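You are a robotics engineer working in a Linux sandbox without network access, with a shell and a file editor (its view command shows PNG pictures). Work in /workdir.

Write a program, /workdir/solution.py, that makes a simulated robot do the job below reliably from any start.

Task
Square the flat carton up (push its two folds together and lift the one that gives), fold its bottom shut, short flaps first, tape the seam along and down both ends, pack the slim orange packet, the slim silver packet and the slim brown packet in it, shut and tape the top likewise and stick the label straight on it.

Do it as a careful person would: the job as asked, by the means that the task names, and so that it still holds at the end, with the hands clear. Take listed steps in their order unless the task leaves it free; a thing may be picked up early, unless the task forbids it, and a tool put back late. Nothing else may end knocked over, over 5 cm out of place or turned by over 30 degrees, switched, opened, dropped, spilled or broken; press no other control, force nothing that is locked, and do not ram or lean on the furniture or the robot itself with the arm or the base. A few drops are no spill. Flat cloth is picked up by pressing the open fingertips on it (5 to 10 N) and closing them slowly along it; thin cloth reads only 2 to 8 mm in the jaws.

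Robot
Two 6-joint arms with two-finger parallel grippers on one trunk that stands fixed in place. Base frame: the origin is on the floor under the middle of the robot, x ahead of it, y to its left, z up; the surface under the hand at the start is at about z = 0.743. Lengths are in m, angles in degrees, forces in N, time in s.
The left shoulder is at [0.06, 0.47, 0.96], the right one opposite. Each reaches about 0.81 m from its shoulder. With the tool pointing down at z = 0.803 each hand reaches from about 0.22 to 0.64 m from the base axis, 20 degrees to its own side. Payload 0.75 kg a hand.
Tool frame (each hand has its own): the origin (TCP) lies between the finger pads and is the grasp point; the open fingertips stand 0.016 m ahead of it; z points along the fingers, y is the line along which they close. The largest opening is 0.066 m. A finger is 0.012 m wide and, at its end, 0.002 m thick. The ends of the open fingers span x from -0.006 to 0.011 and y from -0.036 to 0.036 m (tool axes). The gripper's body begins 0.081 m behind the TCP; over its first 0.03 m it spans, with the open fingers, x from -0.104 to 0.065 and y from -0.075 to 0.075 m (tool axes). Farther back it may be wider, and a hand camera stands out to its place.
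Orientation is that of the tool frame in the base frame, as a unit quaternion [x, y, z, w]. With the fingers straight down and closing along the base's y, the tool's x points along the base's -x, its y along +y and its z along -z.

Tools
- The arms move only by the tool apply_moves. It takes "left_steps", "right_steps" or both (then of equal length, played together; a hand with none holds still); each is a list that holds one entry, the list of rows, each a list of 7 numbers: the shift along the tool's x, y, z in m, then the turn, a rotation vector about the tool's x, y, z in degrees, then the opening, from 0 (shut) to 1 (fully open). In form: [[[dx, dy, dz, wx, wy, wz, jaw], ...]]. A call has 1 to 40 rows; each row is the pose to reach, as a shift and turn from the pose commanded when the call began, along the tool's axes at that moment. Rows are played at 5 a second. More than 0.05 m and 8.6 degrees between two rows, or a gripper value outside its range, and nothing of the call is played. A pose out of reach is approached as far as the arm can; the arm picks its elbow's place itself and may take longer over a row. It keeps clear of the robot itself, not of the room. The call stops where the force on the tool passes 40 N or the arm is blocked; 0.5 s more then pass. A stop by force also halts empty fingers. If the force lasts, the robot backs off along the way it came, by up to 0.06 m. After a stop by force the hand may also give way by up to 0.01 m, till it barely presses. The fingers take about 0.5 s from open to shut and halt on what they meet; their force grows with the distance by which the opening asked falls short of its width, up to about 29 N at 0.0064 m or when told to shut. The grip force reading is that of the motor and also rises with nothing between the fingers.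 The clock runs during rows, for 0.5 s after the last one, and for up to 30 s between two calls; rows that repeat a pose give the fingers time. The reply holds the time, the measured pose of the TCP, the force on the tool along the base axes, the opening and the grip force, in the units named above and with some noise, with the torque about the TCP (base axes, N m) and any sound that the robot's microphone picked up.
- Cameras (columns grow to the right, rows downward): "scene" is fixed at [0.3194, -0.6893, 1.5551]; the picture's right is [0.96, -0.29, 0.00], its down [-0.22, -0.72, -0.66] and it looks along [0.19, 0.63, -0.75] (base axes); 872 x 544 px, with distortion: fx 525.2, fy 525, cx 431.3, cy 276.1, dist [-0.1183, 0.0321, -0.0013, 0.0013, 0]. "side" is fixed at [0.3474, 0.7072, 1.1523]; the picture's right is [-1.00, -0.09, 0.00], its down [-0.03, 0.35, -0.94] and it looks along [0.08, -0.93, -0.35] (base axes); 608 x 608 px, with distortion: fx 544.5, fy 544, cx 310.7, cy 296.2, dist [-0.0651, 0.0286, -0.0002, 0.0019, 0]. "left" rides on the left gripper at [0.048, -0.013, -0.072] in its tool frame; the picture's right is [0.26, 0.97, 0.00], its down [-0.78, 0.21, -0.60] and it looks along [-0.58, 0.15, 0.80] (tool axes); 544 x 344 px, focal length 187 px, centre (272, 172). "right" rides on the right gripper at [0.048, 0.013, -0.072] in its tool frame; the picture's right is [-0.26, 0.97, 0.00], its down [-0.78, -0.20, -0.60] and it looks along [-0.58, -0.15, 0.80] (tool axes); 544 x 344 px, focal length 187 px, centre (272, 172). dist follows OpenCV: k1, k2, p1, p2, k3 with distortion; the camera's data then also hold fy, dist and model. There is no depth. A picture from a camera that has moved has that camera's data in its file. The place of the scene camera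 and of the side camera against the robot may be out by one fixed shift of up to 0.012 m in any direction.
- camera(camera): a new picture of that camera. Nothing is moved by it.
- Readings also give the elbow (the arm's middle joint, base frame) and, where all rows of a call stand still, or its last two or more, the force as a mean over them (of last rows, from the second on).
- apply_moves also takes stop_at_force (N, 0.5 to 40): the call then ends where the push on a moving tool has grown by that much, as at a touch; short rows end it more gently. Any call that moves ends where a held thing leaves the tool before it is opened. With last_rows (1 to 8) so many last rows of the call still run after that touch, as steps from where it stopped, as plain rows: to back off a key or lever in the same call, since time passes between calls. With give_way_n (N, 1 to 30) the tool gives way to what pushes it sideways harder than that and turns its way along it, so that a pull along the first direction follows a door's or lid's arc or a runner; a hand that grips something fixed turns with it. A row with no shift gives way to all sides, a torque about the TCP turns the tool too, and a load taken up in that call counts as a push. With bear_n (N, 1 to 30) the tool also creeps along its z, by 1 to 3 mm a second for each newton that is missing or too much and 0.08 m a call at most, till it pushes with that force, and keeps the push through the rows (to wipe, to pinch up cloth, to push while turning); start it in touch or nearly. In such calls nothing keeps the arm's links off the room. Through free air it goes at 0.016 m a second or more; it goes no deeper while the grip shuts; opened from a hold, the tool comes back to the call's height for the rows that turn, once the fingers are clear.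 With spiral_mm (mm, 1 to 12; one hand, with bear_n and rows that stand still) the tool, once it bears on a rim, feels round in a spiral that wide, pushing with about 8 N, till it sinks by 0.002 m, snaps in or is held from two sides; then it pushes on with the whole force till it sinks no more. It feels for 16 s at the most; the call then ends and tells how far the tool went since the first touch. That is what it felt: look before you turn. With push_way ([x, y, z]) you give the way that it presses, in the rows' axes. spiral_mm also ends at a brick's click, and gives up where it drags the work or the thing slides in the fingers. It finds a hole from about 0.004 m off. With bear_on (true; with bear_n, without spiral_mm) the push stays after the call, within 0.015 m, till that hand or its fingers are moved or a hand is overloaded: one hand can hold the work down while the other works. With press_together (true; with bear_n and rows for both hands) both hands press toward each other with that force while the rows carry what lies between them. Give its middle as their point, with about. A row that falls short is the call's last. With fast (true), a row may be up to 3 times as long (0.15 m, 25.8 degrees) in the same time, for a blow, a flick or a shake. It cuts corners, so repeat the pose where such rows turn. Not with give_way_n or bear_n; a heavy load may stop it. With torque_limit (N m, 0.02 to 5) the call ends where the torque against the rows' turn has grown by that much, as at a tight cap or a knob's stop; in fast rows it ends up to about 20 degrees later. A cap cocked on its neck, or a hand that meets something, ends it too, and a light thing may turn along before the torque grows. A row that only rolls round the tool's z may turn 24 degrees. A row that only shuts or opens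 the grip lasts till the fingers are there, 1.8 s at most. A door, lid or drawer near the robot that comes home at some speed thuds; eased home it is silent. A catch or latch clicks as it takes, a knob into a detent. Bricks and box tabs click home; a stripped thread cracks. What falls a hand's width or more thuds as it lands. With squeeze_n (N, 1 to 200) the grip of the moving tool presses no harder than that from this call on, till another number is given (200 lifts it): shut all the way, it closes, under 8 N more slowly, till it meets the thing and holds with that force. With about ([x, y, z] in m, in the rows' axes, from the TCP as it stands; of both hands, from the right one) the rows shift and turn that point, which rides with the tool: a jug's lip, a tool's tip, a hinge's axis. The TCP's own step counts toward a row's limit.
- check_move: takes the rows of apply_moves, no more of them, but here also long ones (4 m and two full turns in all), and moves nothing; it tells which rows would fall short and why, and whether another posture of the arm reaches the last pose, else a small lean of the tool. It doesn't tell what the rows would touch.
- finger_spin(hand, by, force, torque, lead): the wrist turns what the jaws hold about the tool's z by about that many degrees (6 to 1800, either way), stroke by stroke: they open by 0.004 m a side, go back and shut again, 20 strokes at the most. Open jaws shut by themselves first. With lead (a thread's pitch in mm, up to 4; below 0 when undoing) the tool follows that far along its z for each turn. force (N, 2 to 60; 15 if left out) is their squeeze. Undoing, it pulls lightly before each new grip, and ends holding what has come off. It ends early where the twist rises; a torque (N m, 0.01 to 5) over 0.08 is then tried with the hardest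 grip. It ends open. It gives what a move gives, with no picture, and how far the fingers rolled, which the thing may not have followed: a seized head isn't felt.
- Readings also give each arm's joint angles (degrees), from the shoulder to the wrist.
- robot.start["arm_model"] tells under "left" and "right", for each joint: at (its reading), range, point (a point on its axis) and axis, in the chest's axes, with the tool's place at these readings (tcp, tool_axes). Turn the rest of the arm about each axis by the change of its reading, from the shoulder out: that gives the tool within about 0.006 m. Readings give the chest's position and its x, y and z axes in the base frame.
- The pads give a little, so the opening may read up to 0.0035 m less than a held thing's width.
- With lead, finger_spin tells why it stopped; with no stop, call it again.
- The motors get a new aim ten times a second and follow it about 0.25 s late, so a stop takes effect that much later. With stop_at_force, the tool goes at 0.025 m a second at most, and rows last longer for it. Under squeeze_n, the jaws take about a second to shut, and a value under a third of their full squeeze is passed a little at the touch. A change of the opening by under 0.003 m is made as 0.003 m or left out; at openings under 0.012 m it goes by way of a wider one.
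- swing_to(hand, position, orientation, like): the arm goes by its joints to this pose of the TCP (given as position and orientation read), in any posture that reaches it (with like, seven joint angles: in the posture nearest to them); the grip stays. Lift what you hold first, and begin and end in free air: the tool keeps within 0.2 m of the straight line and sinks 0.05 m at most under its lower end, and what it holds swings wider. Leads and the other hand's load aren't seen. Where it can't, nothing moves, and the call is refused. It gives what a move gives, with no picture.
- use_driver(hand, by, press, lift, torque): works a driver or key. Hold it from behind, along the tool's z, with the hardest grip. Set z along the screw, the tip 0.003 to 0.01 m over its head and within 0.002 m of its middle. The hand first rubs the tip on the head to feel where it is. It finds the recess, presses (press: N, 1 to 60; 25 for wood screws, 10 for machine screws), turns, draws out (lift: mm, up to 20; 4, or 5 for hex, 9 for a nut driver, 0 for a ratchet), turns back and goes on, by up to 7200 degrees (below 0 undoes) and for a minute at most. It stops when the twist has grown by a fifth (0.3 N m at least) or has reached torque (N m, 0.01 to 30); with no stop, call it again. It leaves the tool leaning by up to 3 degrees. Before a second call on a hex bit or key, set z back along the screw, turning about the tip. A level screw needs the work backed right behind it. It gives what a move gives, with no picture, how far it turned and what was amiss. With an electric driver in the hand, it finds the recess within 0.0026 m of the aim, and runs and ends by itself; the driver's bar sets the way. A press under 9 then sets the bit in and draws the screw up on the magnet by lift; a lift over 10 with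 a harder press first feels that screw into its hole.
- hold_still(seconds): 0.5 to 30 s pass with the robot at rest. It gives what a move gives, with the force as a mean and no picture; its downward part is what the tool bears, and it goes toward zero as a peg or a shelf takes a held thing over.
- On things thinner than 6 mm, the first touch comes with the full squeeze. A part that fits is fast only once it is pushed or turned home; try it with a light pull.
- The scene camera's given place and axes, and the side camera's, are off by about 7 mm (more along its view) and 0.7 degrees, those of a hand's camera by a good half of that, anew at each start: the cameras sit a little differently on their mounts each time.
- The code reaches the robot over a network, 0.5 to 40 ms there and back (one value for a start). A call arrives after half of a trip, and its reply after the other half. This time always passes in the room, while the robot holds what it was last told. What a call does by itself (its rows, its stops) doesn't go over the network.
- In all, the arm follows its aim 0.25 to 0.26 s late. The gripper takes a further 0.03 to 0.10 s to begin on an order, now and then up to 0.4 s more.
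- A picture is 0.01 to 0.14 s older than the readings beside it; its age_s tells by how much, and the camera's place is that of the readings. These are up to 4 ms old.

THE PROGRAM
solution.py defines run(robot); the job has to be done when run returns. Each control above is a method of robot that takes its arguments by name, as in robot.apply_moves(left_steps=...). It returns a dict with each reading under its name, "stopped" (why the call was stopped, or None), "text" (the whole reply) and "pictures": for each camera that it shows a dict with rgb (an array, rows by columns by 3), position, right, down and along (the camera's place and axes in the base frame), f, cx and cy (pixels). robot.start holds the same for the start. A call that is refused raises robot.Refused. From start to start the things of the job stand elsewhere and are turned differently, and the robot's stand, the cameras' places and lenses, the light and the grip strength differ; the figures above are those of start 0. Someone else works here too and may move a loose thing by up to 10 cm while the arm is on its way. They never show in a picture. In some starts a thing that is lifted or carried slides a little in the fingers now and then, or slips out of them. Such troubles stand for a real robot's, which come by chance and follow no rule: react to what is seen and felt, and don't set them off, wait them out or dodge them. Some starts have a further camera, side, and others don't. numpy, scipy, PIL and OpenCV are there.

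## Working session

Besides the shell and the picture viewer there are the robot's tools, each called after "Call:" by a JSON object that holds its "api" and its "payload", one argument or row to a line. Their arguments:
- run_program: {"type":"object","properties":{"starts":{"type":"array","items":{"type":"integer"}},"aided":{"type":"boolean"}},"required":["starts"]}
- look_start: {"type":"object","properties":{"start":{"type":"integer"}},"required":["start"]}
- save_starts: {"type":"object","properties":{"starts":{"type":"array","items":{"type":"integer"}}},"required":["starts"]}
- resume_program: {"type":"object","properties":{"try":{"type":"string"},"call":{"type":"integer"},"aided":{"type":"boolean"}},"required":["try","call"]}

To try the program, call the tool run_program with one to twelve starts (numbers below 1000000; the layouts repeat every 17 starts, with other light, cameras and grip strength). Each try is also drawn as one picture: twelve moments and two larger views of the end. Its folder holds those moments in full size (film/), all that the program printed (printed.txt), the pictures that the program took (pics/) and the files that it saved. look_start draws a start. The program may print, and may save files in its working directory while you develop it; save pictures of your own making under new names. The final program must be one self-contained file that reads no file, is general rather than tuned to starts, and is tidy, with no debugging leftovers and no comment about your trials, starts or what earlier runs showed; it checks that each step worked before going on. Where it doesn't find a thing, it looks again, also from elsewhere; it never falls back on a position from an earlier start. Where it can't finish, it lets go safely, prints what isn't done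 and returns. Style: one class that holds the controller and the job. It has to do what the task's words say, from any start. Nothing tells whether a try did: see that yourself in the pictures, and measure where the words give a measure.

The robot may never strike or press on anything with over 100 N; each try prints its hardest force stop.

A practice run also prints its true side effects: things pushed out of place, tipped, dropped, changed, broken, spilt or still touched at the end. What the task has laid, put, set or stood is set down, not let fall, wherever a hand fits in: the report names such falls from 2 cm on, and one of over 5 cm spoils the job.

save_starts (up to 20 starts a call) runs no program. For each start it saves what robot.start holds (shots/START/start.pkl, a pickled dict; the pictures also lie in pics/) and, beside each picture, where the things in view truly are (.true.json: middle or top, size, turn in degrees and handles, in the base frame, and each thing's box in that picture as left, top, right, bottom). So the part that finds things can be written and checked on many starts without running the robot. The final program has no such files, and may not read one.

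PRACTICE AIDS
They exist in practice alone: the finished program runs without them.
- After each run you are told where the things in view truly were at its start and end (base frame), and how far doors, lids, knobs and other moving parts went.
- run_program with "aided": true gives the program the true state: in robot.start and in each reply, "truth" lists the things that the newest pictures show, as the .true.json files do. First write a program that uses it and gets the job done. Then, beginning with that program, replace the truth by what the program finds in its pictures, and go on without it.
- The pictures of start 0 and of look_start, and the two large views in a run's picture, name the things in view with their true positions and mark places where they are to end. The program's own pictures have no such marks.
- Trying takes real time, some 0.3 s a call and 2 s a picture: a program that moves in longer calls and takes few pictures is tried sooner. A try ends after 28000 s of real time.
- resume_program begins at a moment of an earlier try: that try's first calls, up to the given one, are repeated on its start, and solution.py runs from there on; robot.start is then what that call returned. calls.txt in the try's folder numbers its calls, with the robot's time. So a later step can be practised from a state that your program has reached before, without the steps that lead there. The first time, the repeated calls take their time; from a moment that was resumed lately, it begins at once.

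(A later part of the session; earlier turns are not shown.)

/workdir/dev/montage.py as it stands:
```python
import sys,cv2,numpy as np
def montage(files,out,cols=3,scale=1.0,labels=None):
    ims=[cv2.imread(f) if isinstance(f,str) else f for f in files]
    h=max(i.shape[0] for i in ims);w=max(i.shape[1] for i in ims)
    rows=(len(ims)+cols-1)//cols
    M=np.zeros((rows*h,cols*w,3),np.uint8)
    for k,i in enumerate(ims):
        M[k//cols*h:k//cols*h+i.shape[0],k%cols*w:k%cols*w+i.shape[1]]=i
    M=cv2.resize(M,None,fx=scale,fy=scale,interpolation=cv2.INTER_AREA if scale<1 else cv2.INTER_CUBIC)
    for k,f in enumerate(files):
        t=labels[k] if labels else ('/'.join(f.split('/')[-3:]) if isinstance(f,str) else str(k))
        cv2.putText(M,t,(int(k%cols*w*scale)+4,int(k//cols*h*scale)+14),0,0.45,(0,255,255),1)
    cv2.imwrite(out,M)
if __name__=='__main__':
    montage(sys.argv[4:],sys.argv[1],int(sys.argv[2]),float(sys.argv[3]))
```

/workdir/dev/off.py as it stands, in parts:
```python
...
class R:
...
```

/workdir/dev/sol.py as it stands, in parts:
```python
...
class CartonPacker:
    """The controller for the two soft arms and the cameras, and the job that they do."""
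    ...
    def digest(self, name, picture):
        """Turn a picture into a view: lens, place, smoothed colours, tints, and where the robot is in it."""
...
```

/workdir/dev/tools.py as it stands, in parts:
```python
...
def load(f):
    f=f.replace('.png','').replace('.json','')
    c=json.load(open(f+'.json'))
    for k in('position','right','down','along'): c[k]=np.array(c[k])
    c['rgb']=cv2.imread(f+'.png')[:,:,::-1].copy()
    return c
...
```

Call:
{"api": "run_program", "payload": {
  "starts": [0,2,7,13],
  "aided": true
}}

```text
start 0: the program ran to its end; ended at 218 s after 134 calls; force stops 0; side effects: none; picture: runs/037_start0/film.png
truly, at the start (base frame, m): flat carton middle [0.492, -0.134, 0.744], turned -95.0 degrees; slim orange packet middle [0.389, 0.081, 0.754], turned -105.0 degrees; flat carton inside top [0.447, -0.13, 0.831], turned -95.0 degrees; slim silver packet middle [0.479, 0.113, 0.754], turned -95.0 degrees; slim brown packet middle [0.564, 0.106, 0.754], turned -97.0 degrees; label middle [0.655, 0.112, 0.818], turned -95.0 degrees; flat carton left bottom flap middle [0.405, -0.091, 0.751], turned to 0.0 degrees (shut 90.0, open 0.0); flat carton front bottom flap middle [0.398, -0.125, 0.744], turned to 0.0 degrees (shut 90.0, open 0.0); flat carton back bottom flap middle [0.383, -0.295, 0.754], turned to 0.0 degrees (shut 90.0, open 0.0); flat carton left wall middle [0.495, -0.099, 0.751], turned to 2.0 degrees (shut 90.0, open 0.0); flat carton right bottom flap middle [0.383, -0.33, 0.747], turned to -0.0 degrees (shut 90.0, open 0.0); flat carton back wall middle [0.476, -0.303, 0.754], turned to 178.0 degrees (shut 90.0, open 0.0); flat carton left top flap middle [0.584, -0.107,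 0.751], turned to 0.0 degrees (shut 90.0, open 0.0); flat carton right wall middle [0.473, -0.338, 0.747], turned to 2.0 degrees (shut 90.0, open 0.0); flat carton front top flap middle [0.585, -0.142, 0.744], turned to 0.0 degrees (shut 90.0, open 0.0); flat carton back top flap middle [0.57, -0.312, 0.754], turned to 0.0 degrees (shut 90.0, open 0.0)
truly, at the end (base frame, m): flat carton middle [0.484, -0.039, 0.744], turned -100.0 degrees; slim orange packet middle [0.39, 0.167, 0.754], turned -97.0 degrees; flat carton inside top [0.441, -0.031, 0.831], turned -100.0 degrees; slim silver packet middle [0.484, 0.154, 0.754], turned -97.0 degrees; slim brown packet middle [0.569, 0.138, 0.754], turned -99.0 degrees; label middle [0.655, 0.112, 0.818], turned -95.0 degrees; flat carton left bottom flap middle [0.402, 0.012, 0.751], turned to 0.0 degrees (shut 90.0, open 0.0); flat carton right wall middle [0.448, -0.24, 0.747], turned to 2.0 degrees (shut 90.0, open 0.0); flat carton front bottom flap middle [0.392, -0.022, 0.744], turned to 0.0 degrees (shut 90.0, open 0.0); flat carton back bottom flap middle [0.362, -0.189, 0.754], turned to 0.0 degrees (shut 90.0, open 0.0); flat carton back wall middle [0.454, -0.206, 0.754], turned to 178.0 degrees (shut 90.0, open 0.0); flat carton left wall middle [0.491, -0.004, 0.751], turned to 2.0 degrees (shut 90.0, open 0.0); red tape gun middle [0.467, -0.564, 0.772], turned 5.0 degrees; flat carton right top flap middle [0.536, -0.256, 0.747], turned to -0.0 degrees (shut 90.0, open 0.0); flat carton back top flap middle [0.546, -0.223, 0.754], turned to 0.0 degrees (shut 90.0, open 0.0); flat carton left top flap middle [0.579, -0.02, 0.751], turned to 0.0 degrees (shut 90.0, open 0.0)
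truly, parts that move: flat carton left bottom flap turns from 90 (shut) to 0 (open) degrees: 0 at the start, 0 to 0 on the way, 0 at the end; flat carton front bottom flap turns from 90 (shut) to 0 (open) degrees: 0 at the start, 0 to 0 on the way, 0 at the end; flat carton back bottom flap turns from 90 (shut) to 0 (open) degrees: 0 at the start, 0 to 0 on the way, 0 at the end; flat carton left wall turns from 90 (shut) to 0 (open) degrees: 2 at the start, 2 to 2 on the way, 2 at the end; flat carton right bottom flap turns from 90 (shut) to 0 (open) degrees: -0 at the start, -0 to -0 on the way, -0 at the end; flat carton back wall turns from 90 (shut) to 0 (open) degrees: 178 at the start, 178 to 178 on the way, 178 at the end; flat carton left top flap turns from 90 (shut) to 0 (open) degrees: 0 at the start, 0 to 0 on the way, 0 at the end; flat carton right wall turns from 90 (shut) to 0 (open) degrees: 2 at the start, 2 to 2 on the way, 2 at the end
38, in step
    raise RuntimeError('failed '+name)
RuntimeError: failed open_up

start 2: the program ran to its end; ended at 219 s after 132 calls; force stops 0; side effects: none; picture: runs/037_start2/film.png
truly, at the start (base frame, m): flat carton middle [0.384, -0.075, 0.736], turned -68.0 degrees; slim orange packet middle [0.34, 0.137, 0.746], turned -22.0 degrees; flat carton inside top [0.343, -0.092, 0.823], turned -68.0 degrees; slim silver packet middle [0.35, 0.3, 0.746], turned 84.0 degrees; slim brown packet middle [0.492, 0.184, 0.746], turned 74.0 degrees; label middle [0.63, 0.228, 0.809], turned -118.0 degrees; flat carton left bottom flap middle [0.288, -0.077, 0.743], turned to 0.0 degrees (shut 90.0, open 0.0); flat carton left wall middle [0.371, -0.043, 0.743], turned to 2.0 degrees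 (shut 90.0, open 0.0); flat carton front bottom flap middle [0.298, -0.111, 0.736], turned to 0.0 degrees (shut 90.0, open 0.0); flat carton left top flap middle [0.454, -0.009, 0.743], turned to 0.0 degrees (shut 90.0, open 0.0); flat carton front top flap middle [0.471, -0.04, 0.736], turned to 0.0 degrees (shut 90.0, open 0.0); flat carton back bottom flap middle [0.362, -0.268, 0.746], turned to 0.0 degrees (shut 90.0, open 0.0); flat carton back wall middle [0.449, -0.233, 0.746], turned to 178.0 degrees (shut 90.0, open 0.0); flat carton right bottom flap middle [0.379, -0.299, 0.739], turned to -0.0 degrees (shut 90.0, open 0.0); flat carton right wall middle [0.462, -0.265, 0.739], turned to 2.0 degrees (shut 90.0, open 0.0); flat carton back top flap middle [0.536, -0.197, 0.746], turned to 0.0 degrees (shut 90.0, open 0.0)
truly, at the end (base frame, m): flat carton middle [0.34, 0.044, 0.736], turned -72.0 degrees; slim orange packet middle [0.333, 0.195, 0.746], turned 16.0 degrees; flat carton inside top [0.298, 0.031, 0.823], turned -72.0 degrees; slim silver packet middle [0.349, 0.303, 0.746], turned 84.0 degrees; slim brown packet middle [0.496, 0.19, 0.746], turned 74.0 degrees; label middle [0.63, 0.228, 0.809], turned -118.0 degrees; flat carton left top flap middle [0.415, 0.106, 0.743], turned to 0.3 degrees (shut 90.0, open 0.0); flat carton left wall middle [0.329, 0.078, 0.743], turned to 2.0 degrees (shut 90.0, open 0.0); flat carton right bottom flap middle [0.319, -0.178, 0.739], turned to -0.0 degrees (shut 90.0, open 0.0); flat carton front top flap middle [0.43, 0.074, 0.736], turned to -0.0 degrees (shut 90.0, open 0.0); flat carton back bottom flap middle [0.304, -0.146, 0.746], turned to 0.0 degrees (shut 90.0, open 0.0); flat carton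 right wall middle [0.404, -0.151, 0.739], turned to 2.0 degrees (shut 90.0, open 0.0); flat carton back wall middle [0.393, -0.117, 0.746], turned to 178.0 degrees (shut 90.0, open 0.0); flat carton left bottom flap middle [0.244, 0.05, 0.743], turned to 0.0 degrees (shut 90.0, open 0.0); flat carton front bottom flap middle [0.251, 0.015, 0.736], turned to 0.0 degrees (shut 90.0, open 0.0); flat carton right top flap middle [0.49, -0.122, 0.739], turned to -0.0 degrees (shut 90.0, open 0.0)
truly, parts that move: flat carton left bottom flap turns from 90 (shut) to 0 (open) degrees: 0 at the start, 0 to 0 on the way, 0 at the end; flat carton left wall turns from 90 (shut) to 0 (open) degrees: 2 at the start, 2 to 2 on the way, 2 at the end; flat carton front bottom flap turns from 90 (shut) to 0 (open) degrees: 0 at the start, 0 to 0 on the way, 0 at the end; flat carton left top flap turns from 90 (shut) to 0 (open) degrees: 0 at the start, 0 to 0.3 on the way, 0.3 at the end; flat carton front top flap turns from 90 (shut) to 0 (open) degrees: 0 at the start, 0 to 0 on the way, -0 at the end; flat carton back bottom flap turns from 90 (shut) to 0 (open) degrees: 0 at the start, 0 to 0 on the way, 0 at the end; flat carton back wall turns from 90 (shut) to 0 (open) degrees: 178 at the start, 178 to 178 on the way, 178 at the end; flat carton right bottom flap turns from 90 (shut) to 0 (open) degrees: -0 at the start, -0 to -0 on the way, -0 at the end
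38, in step
    raise RuntimeError('failed '+name)
RuntimeError: failed open_up

start 7: the program ran to its end; ended at 283 s after 160 calls; force stops 1, the hardest at 43 N; side effects: none; picture: runs/037_start7/film.png
truly, at the start (base frame, m): flat carton middle [0.422, 0.0, 0.732], turned -101.0 degrees; slim orange packet middle [0.269, 0.298, 0.742], turned 94.0 degrees; flat carton inside top [0.378, 0.008, 0.819], turned -101.0 degrees; slim silver packet middle [0.362, 0.264, 0.742], turned 89.0 degrees; slim brown packet middle [0.45, 0.232, 0.742], turned -87.0 degrees; label middle [0.56, 0.212, 0.805], turned -107.0 degrees; flat carton front bottom flap middle [0.33, 0.018, 0.732], turned to 0.0 degrees (shut 90.0, open 0.0); flat carton left bottom flap middle [0.341, 0.052, 0.739], turned to 0.0 degrees (shut 90.0, open 0.0); flat carton back bottom flap middle [0.297, -0.149, 0.742], turned to 0.0 degrees (shut 90.0, open 0.0); flat carton left wall middle [0.429, 0.034, 0.739], turned to 2.0 degrees (shut 90.0, open 0.0); flat carton back wall middle [0.389, -0.167, 0.742], turned to 178.0 degrees (shut 90.0, open 0.0); flat carton right bottom flap middle [0.294, -0.184, 0.735], turned to -0.0 degrees (shut 90.0, open 0.0); flat carton right wall middle [0.382, -0.202, 0.735], turned to 2.0 degrees (shut 90.0, open 0.0); label feeder middle [0.585, 0.205, 0.768], turned -107.0 degrees; flat carton front top flap middle [0.514, -0.018, 0.732], turned to 0.0 degrees (shut 90.0, open 0.0); flat carton left top flap middle [0.517, 0.017, 0.739], turned to 0.0 degrees (shut 90.0, open 0.0)
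truly, at the end (base frame, m): flat carton middle [0.424, -0.011, 0.732], turned -103.0 degrees; slim orange packet middle [0.269, 0.298, 0.742], turned 94.0 degrees; flat carton inside top [0.38, -0.001, 0.819], turned -103.0 degrees; slim silver packet middle [0.362, 0.264, 0.742], turned 89.0 degrees; slim brown packet middle [0.45, 0.232, 0.742], turned -87.0 degrees; label middle [0.56, 0.212, 0.806], turned -107.0 degrees; flat carton right wall middle [0.377, -0.211, 0.735], turned to 2.0 degrees (shut 90.0, open 0.0); flat carton back wall middle [0.385, -0.177, 0.742], turned to 178.0 degrees (shut 90.0, open 0.0); flat carton left wall middle [0.432, 0.023, 0.739], turned to 2.0 degrees (shut 90.0, open 0.0); flat carton right top flap middle [0.465, -0.231, 0.735], turned to -0.0 degrees (shut 90.0, open 0.0); flat carton right bottom flap middle [0.289, -0.191, 0.735], turned to -0.0 degrees (shut 90.0, open 0.0); flat carton left top flap middle [0.519, 0.002, 0.739], turned to 0.0 degrees (shut 90.0, open 0.0); flat carton back top flap middle [0.476, -0.198, 0.742], turned to 0.0 degrees (shut 90.0, open 0.0); flat carton back bottom flap middle [0.294, -0.155, 0.742], turned to 0.0 degrees (shut 90.0, open 0.0); flat carton left bottom flap middle [0.344, 0.043, 0.739], turned to 0.0 degrees (shut 90.0, open 0.0); label feeder middle [0.585, 0.205, 0.768], turned -107.0 degrees
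truly, parts that move: flat carton front bottom flap turns from 90 (shut) to 0 (open) degrees: 0 at the start, 0 to 0 on the way, 0 at the end; flat carton left bottom flap turns from 90 (shut) to 0 (open) degrees: 0 at the start, 0 to 0 on the way, 0 at the end; flat carton back bottom flap turns from 90 (shut) to 0 (open) degrees: 0 at the start, 0 to 0 on the way, 0 at the end; flat carton left wall turns from 90 (shut) to 0 (open) degrees: 2 at the start, 2 to 2 on the way, 2 at the end; flat carton back wall turns from 90 (shut) to 0 (open) degrees: 178 at the start, 178 to 178 on the way, 178 at the end; flat carton right bottom flap turns from 90 (shut) to 0 (open) degrees: -0 at the start, -0 to -0 on the way, -0 at the end; flat carton right wall turns from 90 (shut) to 0 (open) degrees: 2 at the start, 2 to 2 on the way, 2 at the end; flat carton front top flap turns from 90 (shut) to 0 (open) degrees: 0 at the start, 0 to 0 on the way, 0 at the end
e readings are from after the stop); the commanded pose is now the measured one

start 13: the program ran to its end; ended at 237 s after 134 calls; force stops 0; side effects: none; picture: runs/037_start13/film.png
truly, at the start (base frame, m): flat carton middle [0.467, -0.079, 0.739], turned -74.0 degrees; slim orange packet middle [0.31, 0.198, 0.749], turned -93.0 degrees; flat carton inside top [0.424, -0.091, 0.826], turned -74.0 degrees; slim silver packet middle [0.403, 0.145, 0.749], turned -92.0 degrees; slim brown packet middle [0.494, 0.213, 0.749], turned -88.0 degrees; label middle [0.63, 0.18, 0.812], turned -56.0 degrees; flat carton left bottom flap middle [0.371, -0.069, 0.746], turned to 0.0 degrees (shut 90.0, open 0.0); flat carton front bottom flap middle [0.377, -0.104, 0.739], turned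 to 0.0 degrees (shut 90.0, open 0.0); label feeder middle [0.651, 0.194, 0.775], turned -56.0 degrees; flat carton left wall middle [0.458, -0.045, 0.746], turned to 2.0 degrees (shut 90.0, open 0.0); flat carton back bottom flap middle [0.422, -0.268, 0.749], turned to 0.0 degrees (shut 90.0, open 0.0); flat carton right bottom flap middle [0.435, -0.301, 0.742], turned to -0.0 degrees (shut 90.0, open 0.0); flat carton back wall middle [0.512, -0.243, 0.749], turned to 178.0 degrees (shut 90.0, open 0.0); flat carton left top flap middle [0.544, -0.021, 0.746], turned to 0.0 degrees (shut 90.0, open 0.0); flat carton front top flap middle [0.557, -0.054, 0.739], turned to 0.0 degrees (shut 90.0, open 0.0); flat carton right wall middle [0.522, -0.277, 0.742], turned to 2.0 degrees (shut 90.0, open 0.0)
truly, at the end (base frame, m): flat carton middle [0.416, 0.081, 0.739], turned -77.0 degrees; slim orange packet middle [0.296, 0.248, 0.749], turned -89.0 degrees; flat carton inside top [0.373, 0.072, 0.826], turned -77.0 degrees; slim silver packet middle [0.369, 0.268, 0.749], turned -103.0 degrees; slim brown packet middle [0.476, 0.284, 0.749], turned -77.0 degrees; label middle [0.63, 0.18, 0.812], turned -56.0 degrees; flat carton left wall middle [0.409, 0.116, 0.746], turned to 2.0 degrees (shut 90.0, open 0.0); flat carton left bottom flap middle [0.321, 0.096, 0.746], turned to 0.0 degrees (shut 90.0, open 0.0); flat carton right bottom flap middle [0.373, -0.138, 0.742], turned to -0.0 degrees (shut 90.0, open 0.0); flat carton left top flap middle [0.496, 0.135, 0.746], turned to 0.1 degrees (shut 90.0, open 0.0); flat carton front bottom flap middle [0.325, 0.061, 0.739], turned to 0.0 degrees (shut 90.0, open 0.0); flat carton back bottom flap middle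 [0.362, -0.105, 0.749], turned to 0.0 degrees (shut 90.0, open 0.0); flat carton front top flap middle [0.508, 0.102, 0.739], turned to 0.0 degrees (shut 90.0, open 0.0); flat carton right wall middle [0.461, -0.119, 0.742], turned to 2.0 degrees (shut 90.0, open 0.0); flat carton back wall middle [0.453, -0.084, 0.749], turned to 178.0 degrees (shut 90.0, open 0.0); red tape gun middle [0.529, -0.476, 0.766], turned 18.0 degrees
truly, parts that move: flat carton left bottom flap turns from 90 (shut) to 0 (open) degrees: 0 at the start, 0 to 0 on the way, 0 at the end; flat carton front bottom flap turns from 90 (shut) to 0 (open) degrees: 0 at the start, 0 to 0 on the way, 0 at the end; flat carton left wall turns from 90 (shut) to 0 (open) degrees: 2 at the start, 2 to 2 on the way, 2 at the end; flat carton back bottom flap turns from 90 (shut) to 0 (open) degrees: 0 at the start, 0 to 0 on the way, 0 at the end; flat carton right bottom flap turns from 90 (shut) to 0 (open) degrees: -0 at the start, -0 to -0 on the way, -0 at the end; flat carton back wall turns from 90 (shut) to 0 (open) degrees: 178 at the start, 178 to 178 on the way, 178 at the end; flat carton left top flap turns from 90 (shut) to 0 (open) degrees: 0 at the start, 0 to 0.1 on the way, 0.1 at the end; flat carton front top flap turns from 90 (shut) to 0 (open) degrees: 0 at the start, 0 to 0 on the way, 0 at the end
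38, in step
    raise RuntimeError('failed '+name)
RuntimeError: failed open_up
```

```bash
cd /workdir/runs; cat > ../dev/outs.sh <<'E'
n=$(ls /workdir/runs | tail -1 | cut -d_ -f1); for d in /workdir/runs/${1:-$n}_*; do echo "== $(basename $d)"; cat $d/out.txt; done
E
chmod +x ../dev/outs.sh; ../dev/outs.sh
```

```text
== 037_start0
  adjust 0.95 err 8,3,-0 0.1 -1.7,-0.4,0.5,3.8,-1.5,1.9 -1.2,0.4,-0.7,3.9,-1.7,-0.9
CK 68 survey True cpu 7 t 109.5 c 0.492,-0.134,0.744 y-95 t0 w2 b0,-0,0,0 t0,-0,0,0
  lying 72 err 8,3,-0 0.1 skew 2 score 0.55
  lying 90 err 8,2,-0 -0.2 skew 2 score 0.71
CK 90 open_up False cpu 2 t 148.2 c 0.493,-0.107,0.744 y-95 t0 w2 b0,-0,0,0 t0,-0,0,0
  lying 94 err 8,2,-0 -0.1 skew 2 score 0.53
  lying 112 err 8,2,-0 0.0 skew 2 score 0.66
CK 112 open_up False cpu 2 t 183.4 c 0.493,-0.076,0.744 y-95 t0 w2 b0,-0,0,0 t0,-0,0,0
  lying 116 err 8,2,-0 0.1 skew 2 score 0.54
  lying 134 err 8,3,-0 0.0 skew 2 score 0.64
CK 134 open_up False cpu 2 t 217.9 c 0.484,-0.039,0.744 y-100 t0 w2 b0,-0,0,0 t0,-0,0,0
Traceback (most recent call last):
  File "exp.py", line 7, in run
    p.step('survey'); p.step('open_up')
                      ~~~~~~^^^^^^^^^^^
  File "/workdir/dev/devrun.py", line 38, in step
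    raise RuntimeError('failed '+name)
RuntimeError: failed open_up

== 037_start13
  adjust 0.92 err 7,1,1 -0.3 0.8,0.2,-0.1,-2.5,-2.1,-3.1 0.3,0.3,-0.6,-0.3,-1.6,0.6
CK 69 survey True cpu 7 t 126.8 c 0.467,-0.079,0.739 y-74 t0 w2 b0,-0,0,0 t0,-0,0,0
  lying 73 err 7,1,1 -0.3 skew 2 score 0.49
  lying 91 err 6,1,1 -0.1 skew 2 score 0.75
CK 91 open_up False cpu 2 t 166.7 c 0.454,-0.036,0.739 y-74 t0 w2 b0,-0,0,0 t0,-0,0,0
  lying 95 err 7,1,1 -0.2 skew 2 score 0.51
  lying 113 err 6,2,1 0.4 skew 2 score 0.70
CK 113 open_up False cpu 2 t 202.3 c 0.430,0.022,0.739 y-75 t0 w2 b0,-0,0,0 t0,-0,0,0
  lying 117 err 6,2,1 0.4 skew 2 score 0.51
  lying 134 err 7,2,1 -0.3 skew 2 score 0.64
CK 134 open_up False cpu 2 t 237.3 c 0.416,0.081,0.739 y-77 t0 w2 b0,-0,0,0 t0,-0,0,0
Traceback (most recent call last):
  File "exp.py", line 7, in run
    p.step('survey'); p.step('open_up')
                      ~~~~~~^^^^^^^^^^^
  File "/workdir/dev/devrun.py", line 38, in step
    raise RuntimeError('failed '+name)
RuntimeError: failed open_up

== 037_start2
  adjust 0.93 err 5,-2,1 0.1 0.1,-0.2,0.6,0.3,-2.9,-0.1 0.5,0.2,-0.3,-2.0,-0.7,-0.6
CK 67 survey True cpu 7 t 104.3 c 0.384,-0.075,0.736 y-68 t0 w2 b0,-0,0,0 t0,-0,0,0
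  lying 71 err 5,-2,1 0.1 skew 2 score 0.47
  lying 88 err 4,-1,1 -0.3 skew 2 score 0.57
CK 88 open_up False cpu 2 t 143.7 c 0.370,-0.039,0.736 y-68 t0 w2 b0,-0,0,0 t0,-0,0,0
  lying 92 err 6,-2,1 -0.5 skew 2 score 0.49
  lying 110 err 4,-0,1 0.3 skew 2 score 0.57
CK 110 open_up False cpu 2 t 180.5 c 0.354,0.005,0.736 y-70 t0 w2 b0,-0,0,0 t0,-0,-0,0
  lying 114 err 5,-1,1 0.1 skew 2 score 0.49
  lying 132 err 5,-1,1 0.1 skew 2 score 0.57
CK 132 open_up False cpu 2 t 218.6 c 0.340,0.044,0.736 y-72 t0 w2 b0,-0,0,0 t0,-0,-0,0
Traceback (most recent call last):
  File "exp.py", line 7, in run
    p.step('survey'); p.step('open_up')
                      ~~~~~~^^^^^^^^^^^
  File "/workdir/dev/devrun.py", line 38, in step
    raise RuntimeError('failed '+name)
RuntimeError: failed open_up

== 037_start7
  adjust 0.92 err -1,2,-2 0.3 -2.0,-0.1,0.5,3.6,1.3,2.2 0.6,-0.1,0.5,-1.1,-1.5,2.7
CK 67 survey False cpu 8 t 110.5 c 0.422,0.000,0.732 y-101 t0 w2 b0,-0,0,0 t0,-0,0,0
  adjust 0.94 err 0,2,-3 0.3 -2.0,-0.2,0.7,3.7,1.1,2.0 0.5,0.2,0.3,-1.1,-1.6,2.6
CK 134 survey True cpu 8 t 232.8 c 0.422,0.000,0.732 y-101 t0 w2 b0,-0,0,0 t0,-0,0,0
  lying 138 err 1,5,-3 0.3 skew 2 score 0.53
  lying 155 err 0,3,-3 0.4 skew 2 score 0.61
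CK 155 open_up False cpu 2 t 273.6 c 0.424,-0.011,0.732 y-103 t0 w2 b0,-0,0,0 t0,-0,0,0
  lying 159 err 0,5,-3 0.3 skew 2 score 0.53
   >> 160 open_up:635 move stopped in row 5 (left hand): the force on the tool passed its limit at 43 N (the readings are from after the stop); the commanded pose is now the measured one
ecent call last):
  File "/workdir/dev/sol.py", line 375, in move
    self.play(paths)
    ~~~~~~~~~^^^^^^^
  File "/workdir/dev/sol.py", line 363, in play
    raise RuntimeError(reply["stopped"] or "a pose was out of reach")
RuntimeError: stopped in row 5 (left hand): the force on the tool passed its limit at 43 N (the readings are from after the stop); the commanded pose is now the measured one
```

```bash
cd /workdir/runs; for s in 0 2 13; do grep open_up 037_start$s/log.txt | grep -v camera | head -11 | cut -d' ' -f1,3- | sed 's/ b0.*//'; echo; done; grep -v camera 037_start7/log.txt | tail -22 | sed 's/ b0.*//' | cut -d' ' -f1,3-
```

```text
69 travel | l e 3,-2,14 F -4,3,0 w0 | r e 4,3,5 F -3,-0,0 w66 | c 0.492,-0.134,0.744 y-95 t0 w2
73 move | l e 5,-4,16 F -4,4,2 w0 | r e 2,5,6 F 1,-0,2 w66 | c 0.492,-0.134,0.744 y-95 t0 w2
74 move | l e 6,-4,17 F -4,4,2 w0 | r e 3,4,5 F -0,-1,0 w66 | c 0.491,-0.134,0.745 y-95 t0 w2
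75 settle | r e 1,2,2 F -2,0,1 w66 | c 0.491,-0.133,0.744 y-95 t0 w2
76 settle | r e 0,2,0 F -0,0,1 w66 | c 0.491,-0.133,0.744 y-95 t0 w2
77 settle | r e -1,0,-1 F -1,1,1 w66 | c 0.491,-0.133,0.744 y-95 t0 w2
78 move | l e 6,-4,17 F -4,4,1 w0 | r e -1,-3,-0 F -2,-1,1 w66 | c 0.491,-0.133,0.744 y-95 t0 w2
79 press | l e -30,-42,21 F -3,3,0 w0 | r e -2,23,1 F -1,-1,2 w66 | c 0.493,-0.112,0.744 y-96 t0 w2
80 move | l e -46,-56,24 F -2,3,0 w0 | r e -5,40,5 F 0,0,-2 w66 | c 0.493,-0.107,0.744 y-95 t0 w2
81 move | l e -18,-33,23 F -0,1,1 w0 | r e -2,15,2 F 0,-0,-2 w66 | c 0.493,-0.107,0.744 y-95 t0 w2
82 move | l e -7,-23,22 F -0,-2,0 w0 | r e 0,3,3 F -3,-1,0 w66 | c 0.493,-0.107,0.744 y-95 t0 w2

68 travel | l e 4,-4,10 F -2,3,1 w0 | r e 3,4,8 F -3,-1,0 w66 | c 0.384,-0.075,0.736 y-68 t0 w2
72 move | l e 4,-6,11 F -1,1,2 w0 | r e 5,5,10 F 0,0,1 w66 | c 0.384,-0.075,0.736 y-68 t0 w2
73 move | l e 6,-5,11 F -2,2,1 w0 | r e 5,6,9 F 2,0,0 w66 | c 0.384,-0.075,0.736 y-68 t0 w2
74 settle | r e 0,1,1 F 0,0,1 w66 | c 0.384,-0.075,0.736 y-68 t0 w2
75 settle | r e 0,-0,1 F -3,0,0 w66 | c 0.384,-0.075,0.736 y-68 t0 w2
76 move | l e 7,-5,10 F -2,2,2 w0 | r e 3,-2,-0 F 1,0,-0 w66 | c 0.384,-0.075,0.736 y-68 t0 w2
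77 press | l e 7,-21,20 F -1,1,-0 w0 | r e -12,30,-1 F 1,-0,0 w66 | c 0.371,-0.046,0.737 y-68 t0 w2
78 move | l e 9,-27,25 F -0,2,-1 w0 | r e -21,44,-2 F -0,0,-3 w66 | c 0.370,-0.039,0.736 y-68 t0 w2
79 move | l e 7,-22,20 F 0,-1,-0 w0 | r e -9,19,-1 F -0,0,-1 w66 | c 0.370,-0.039,0.736 y-68 t0 w2
80 move | l e 6,-16,17 F 0,-2,1 w0 | r e -5,7,1 F -1,-2,-2 w66 | c 0.370,-0.039,0.736 y-68 t0 w2
81 wait | c 0.370,-0.039,0.736 y-68 t0 w2

70 travel | l e 4,-1,11 F -2,3,0 w0 | r e 3,3,9 F -3,-2,1 w66 | c 0.467,-0.079,0.739 y-74 t0 w2
74 move | l e 5,-3,10 F -2,3,2 w0 | r e 3,11,12 F -2,1,7 w66 | c 0.467,-0.079,0.739 y-74 t0 w2
75 move | l e 6,-3,11 F -2,3,1 w0 | r e 5,7,10 F 1,0,0 w66 | c 0.467,-0.079,0.739 y-74 t0 w2
76 settle | r e 1,4,4 F -1,2,5 w66 | c 0.467,-0.079,0.739 y-74 t0 w2
77 settle | r e -1,2,-1 F -1,1,3 w66 | c 0.467,-0.079,0.739 y-74 t0 w2
78 settle | r e -1,-1,-1 F -3,0,1 w66 | c 0.467,-0.079,0.739 y-74 t0 w2
79 move | l e 6,-2,11 F -2,2,1 w0 | r e 1,-5,-1 F -1,-0,1 w66 | c 0.467,-0.079,0.739 y-74 t0 w2
80 press | l e -3,-25,22 F -1,2,2 w0 | r e -9,32,0 F 1,-1,1 w66 | c 0.456,-0.049,0.739 y-74 t0 w2
81 move | l e -7,-33,25 F -1,1,-1 w0 | r e -18,51,-2 F -1,-0,-2 w66 | c 0.454,-0.036,0.739 y-74 t0 w2
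82 move | l e -0,-25,24 F -0,-1,0 w0 | r e -8,18,-2 F 0,-1,-1 w66 | c 0.454,-0.036,0.739 y-74 t0 w2
83 move | l e 3,-18,20 F 1,-0,1 w0 | r e -2,4,-0 F 0,0,-1 w66 | c 0.454,-0.036,0.739 y-74 t0 w2

139 move | l e 6,-2,10 F -3,1,2 w0 | r e 2,3,6 F -1,-1,0 w66 | c 0.422,0.000,0.732 y-101 t0 w2
140 move | l e 9,-2,10 F -3,1,2 w0 | r e 6,5,7 F -2,-2,2 w66 | c 0.422,0.000,0.732 y-101 t0 w2
141 settle | r e 1,1,2 F 1,-0,2 w66 | c 0.422,0.000,0.734 y-101 t1 w2
142 settle | r e -1,0,0 F 0,-0,0 w66 | c 0.422,0.000,0.734 y-101 t1 w2
143 move | l e 8,-2,10 F -3,2,1 w0 | r e 2,0,1 F -1,-0,2 w66 | c 0.422,0.000,0.735 y-101 t1 w2
144 press | l e -13,-31,12 F -2,1,-0 w0 | r e 1,18,5 F -2,-1,-0 w66 | c 0.424,-0.011,0.732 y-103 t0 w2
145 move | l e -23,-42,12 F -1,2,1 w0 | r e -1,25,12 F 2,0,-1 w66 | c 0.424,-0.011,0.732 y-103 t0 w2
146 move | l e -5,-25,13 F -1,0,-0 w0 | r e -0,9,7 F 1,1,-2 w66 | c 0.424,-0.011,0.732 y-103 t0 w2
147 move | l e 1,-16,12 F -1,0,1 w0 | r e -1,2,3 F -2,-2,-0 w66 | c 0.424,-0.011,0.732 y-103 t0 w2
148 wait | c 0.424,-0.011,0.732 y-103 t0 w2
149 move | l e 7,-9,12 F 0,-0,-0 w0 | r e 1,-2,1 F 3,2,-1 w66 | c 0.424,-0.011,0.732 y-103 t0 w2
150 move | l e 5,-1,7 F 3,-2,-2 w0 | r e -0,-3,-0 F 2,2,-1 w66 | c 0.424,-0.011,0.732 y-103 t0 w2
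151 travel | l e 3,-1,8 F -0,0,-3 w0 | r e 3,1,9 F 1,1,-2 w66 | c 0.424,-0.011,0.732 y-103 t0 w2
152 travel | l e 1,-1,6 F 3,-1,-0 w66 | r e 0,2,8 F 2,-0,-1 w66 | c 0.424,-0.011,0.732 y-103 t0 w2
153 look left
154 look right
155 look scene
156 travel | l e 4,-1,10 F -4,3,1 w0 | r e 5,5,7 F -1,-1,0 w66 | c 0.424,-0.011,0.732 y-103 t0 w2
157 look left
158 look right
159 look scene
160 move | l e 8,-5,28 F -2,2,6 w0 | r e 3,4,6 F 0,-0,-1 w66 | c 0.424,-0.011,0.732 y-103 t0 w2
```

```bash
cd /workdir/dev; cat >> off.py <<'E'
def view(run,n,p=None):
    d=pickle.load(open(f'/workdir/runs/{run}/v{n:03d}.pkl','rb'))
    p=p or CartonPacker(R(0)); p.zero_error,p.mount_error,p.cast=d['cal']; p.reading=d['reading']; v=p.digest(d['name'],d['pic']); v['truth']=d['T']; return p,v
E
cat > show.py <<'E'
"""show.py run cols scale n n n -> v/m.png"""
import sys,pickle,cv2; from montage import montage
montage([cv2.resize(pickle.load(open(f'/workdir/runs/{sys.argv[1]}/v{int(n):03d}.pkl','rb'))['pic']['rgb'][:,:,::-1],(544,344),interpolation=cv2.INTER_AREA) for n in sys.argv[4:]],'/workdir/v/m.png',int(sys.argv[2]),float(sys.argv[3]))
E
python3 show.py 037_start7 3 0.9 136 137 138 157 158 159; python3 -c "
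import pickle
for n in(136,157): print(pickle.load(open(f'/workdir/runs/037_start7/v{n}.pkl','rb'))['reading']['left_joint angles'])"; du -sh ../runs/037_start7; df -h /workdir | tail -1
```

```text
[30.8, 32.9, 0.0, 92.8, 42.0, 45.1, -16.6]
[31.3, 35.1, 0.0, 88.6, 40.7, 47.5, -15.7]
65M	../runs/037_start7
/dev/vda        252G  2.2G   79G   3% /
```

View /workdir/v/m.png

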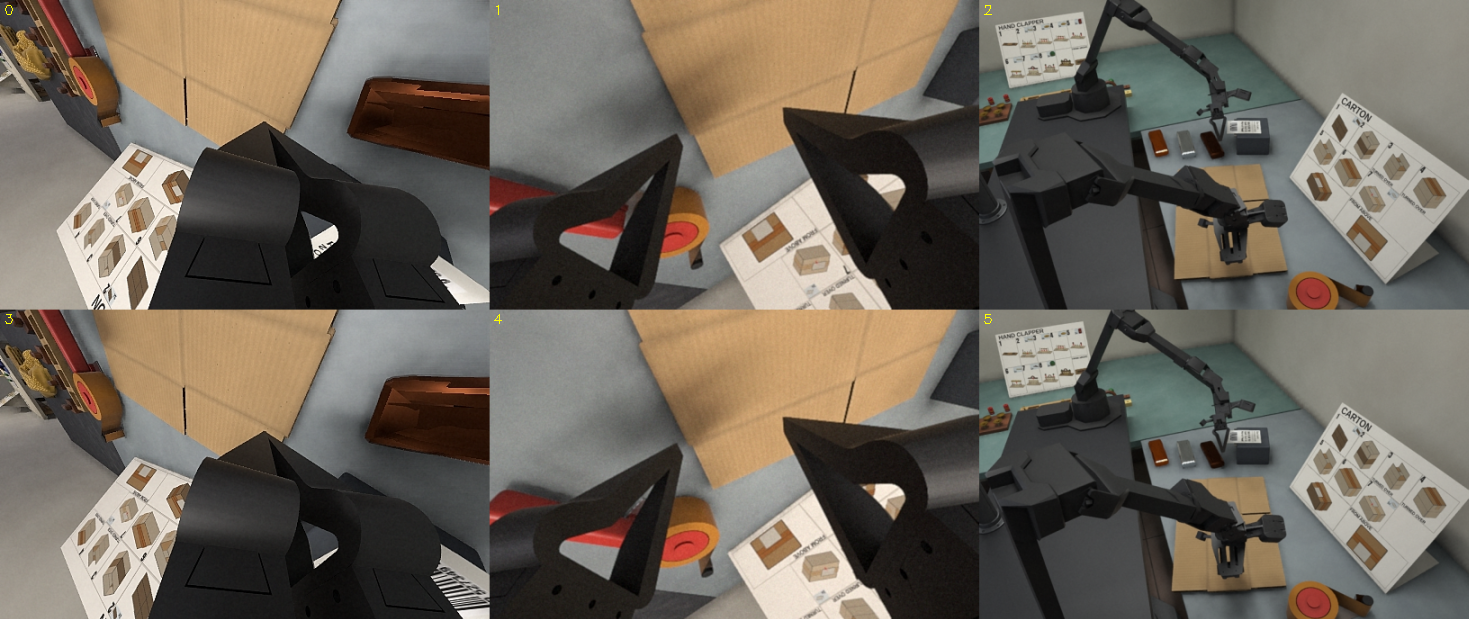

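```bash
cd /workdir/runs/037_start7; ls film | tail -5; sed -n '160,162p' calls.txt | cut -c1-600; python3 ../../dev/montage.py ../../v/m.png 2 1.0 $(ls film/* | grep -v json | tail -2)
```

```text
07_151s.png
08_185s.png
09_224s.png
10_260s.png
11_283s.png
160 282.7 s apply_moves
```

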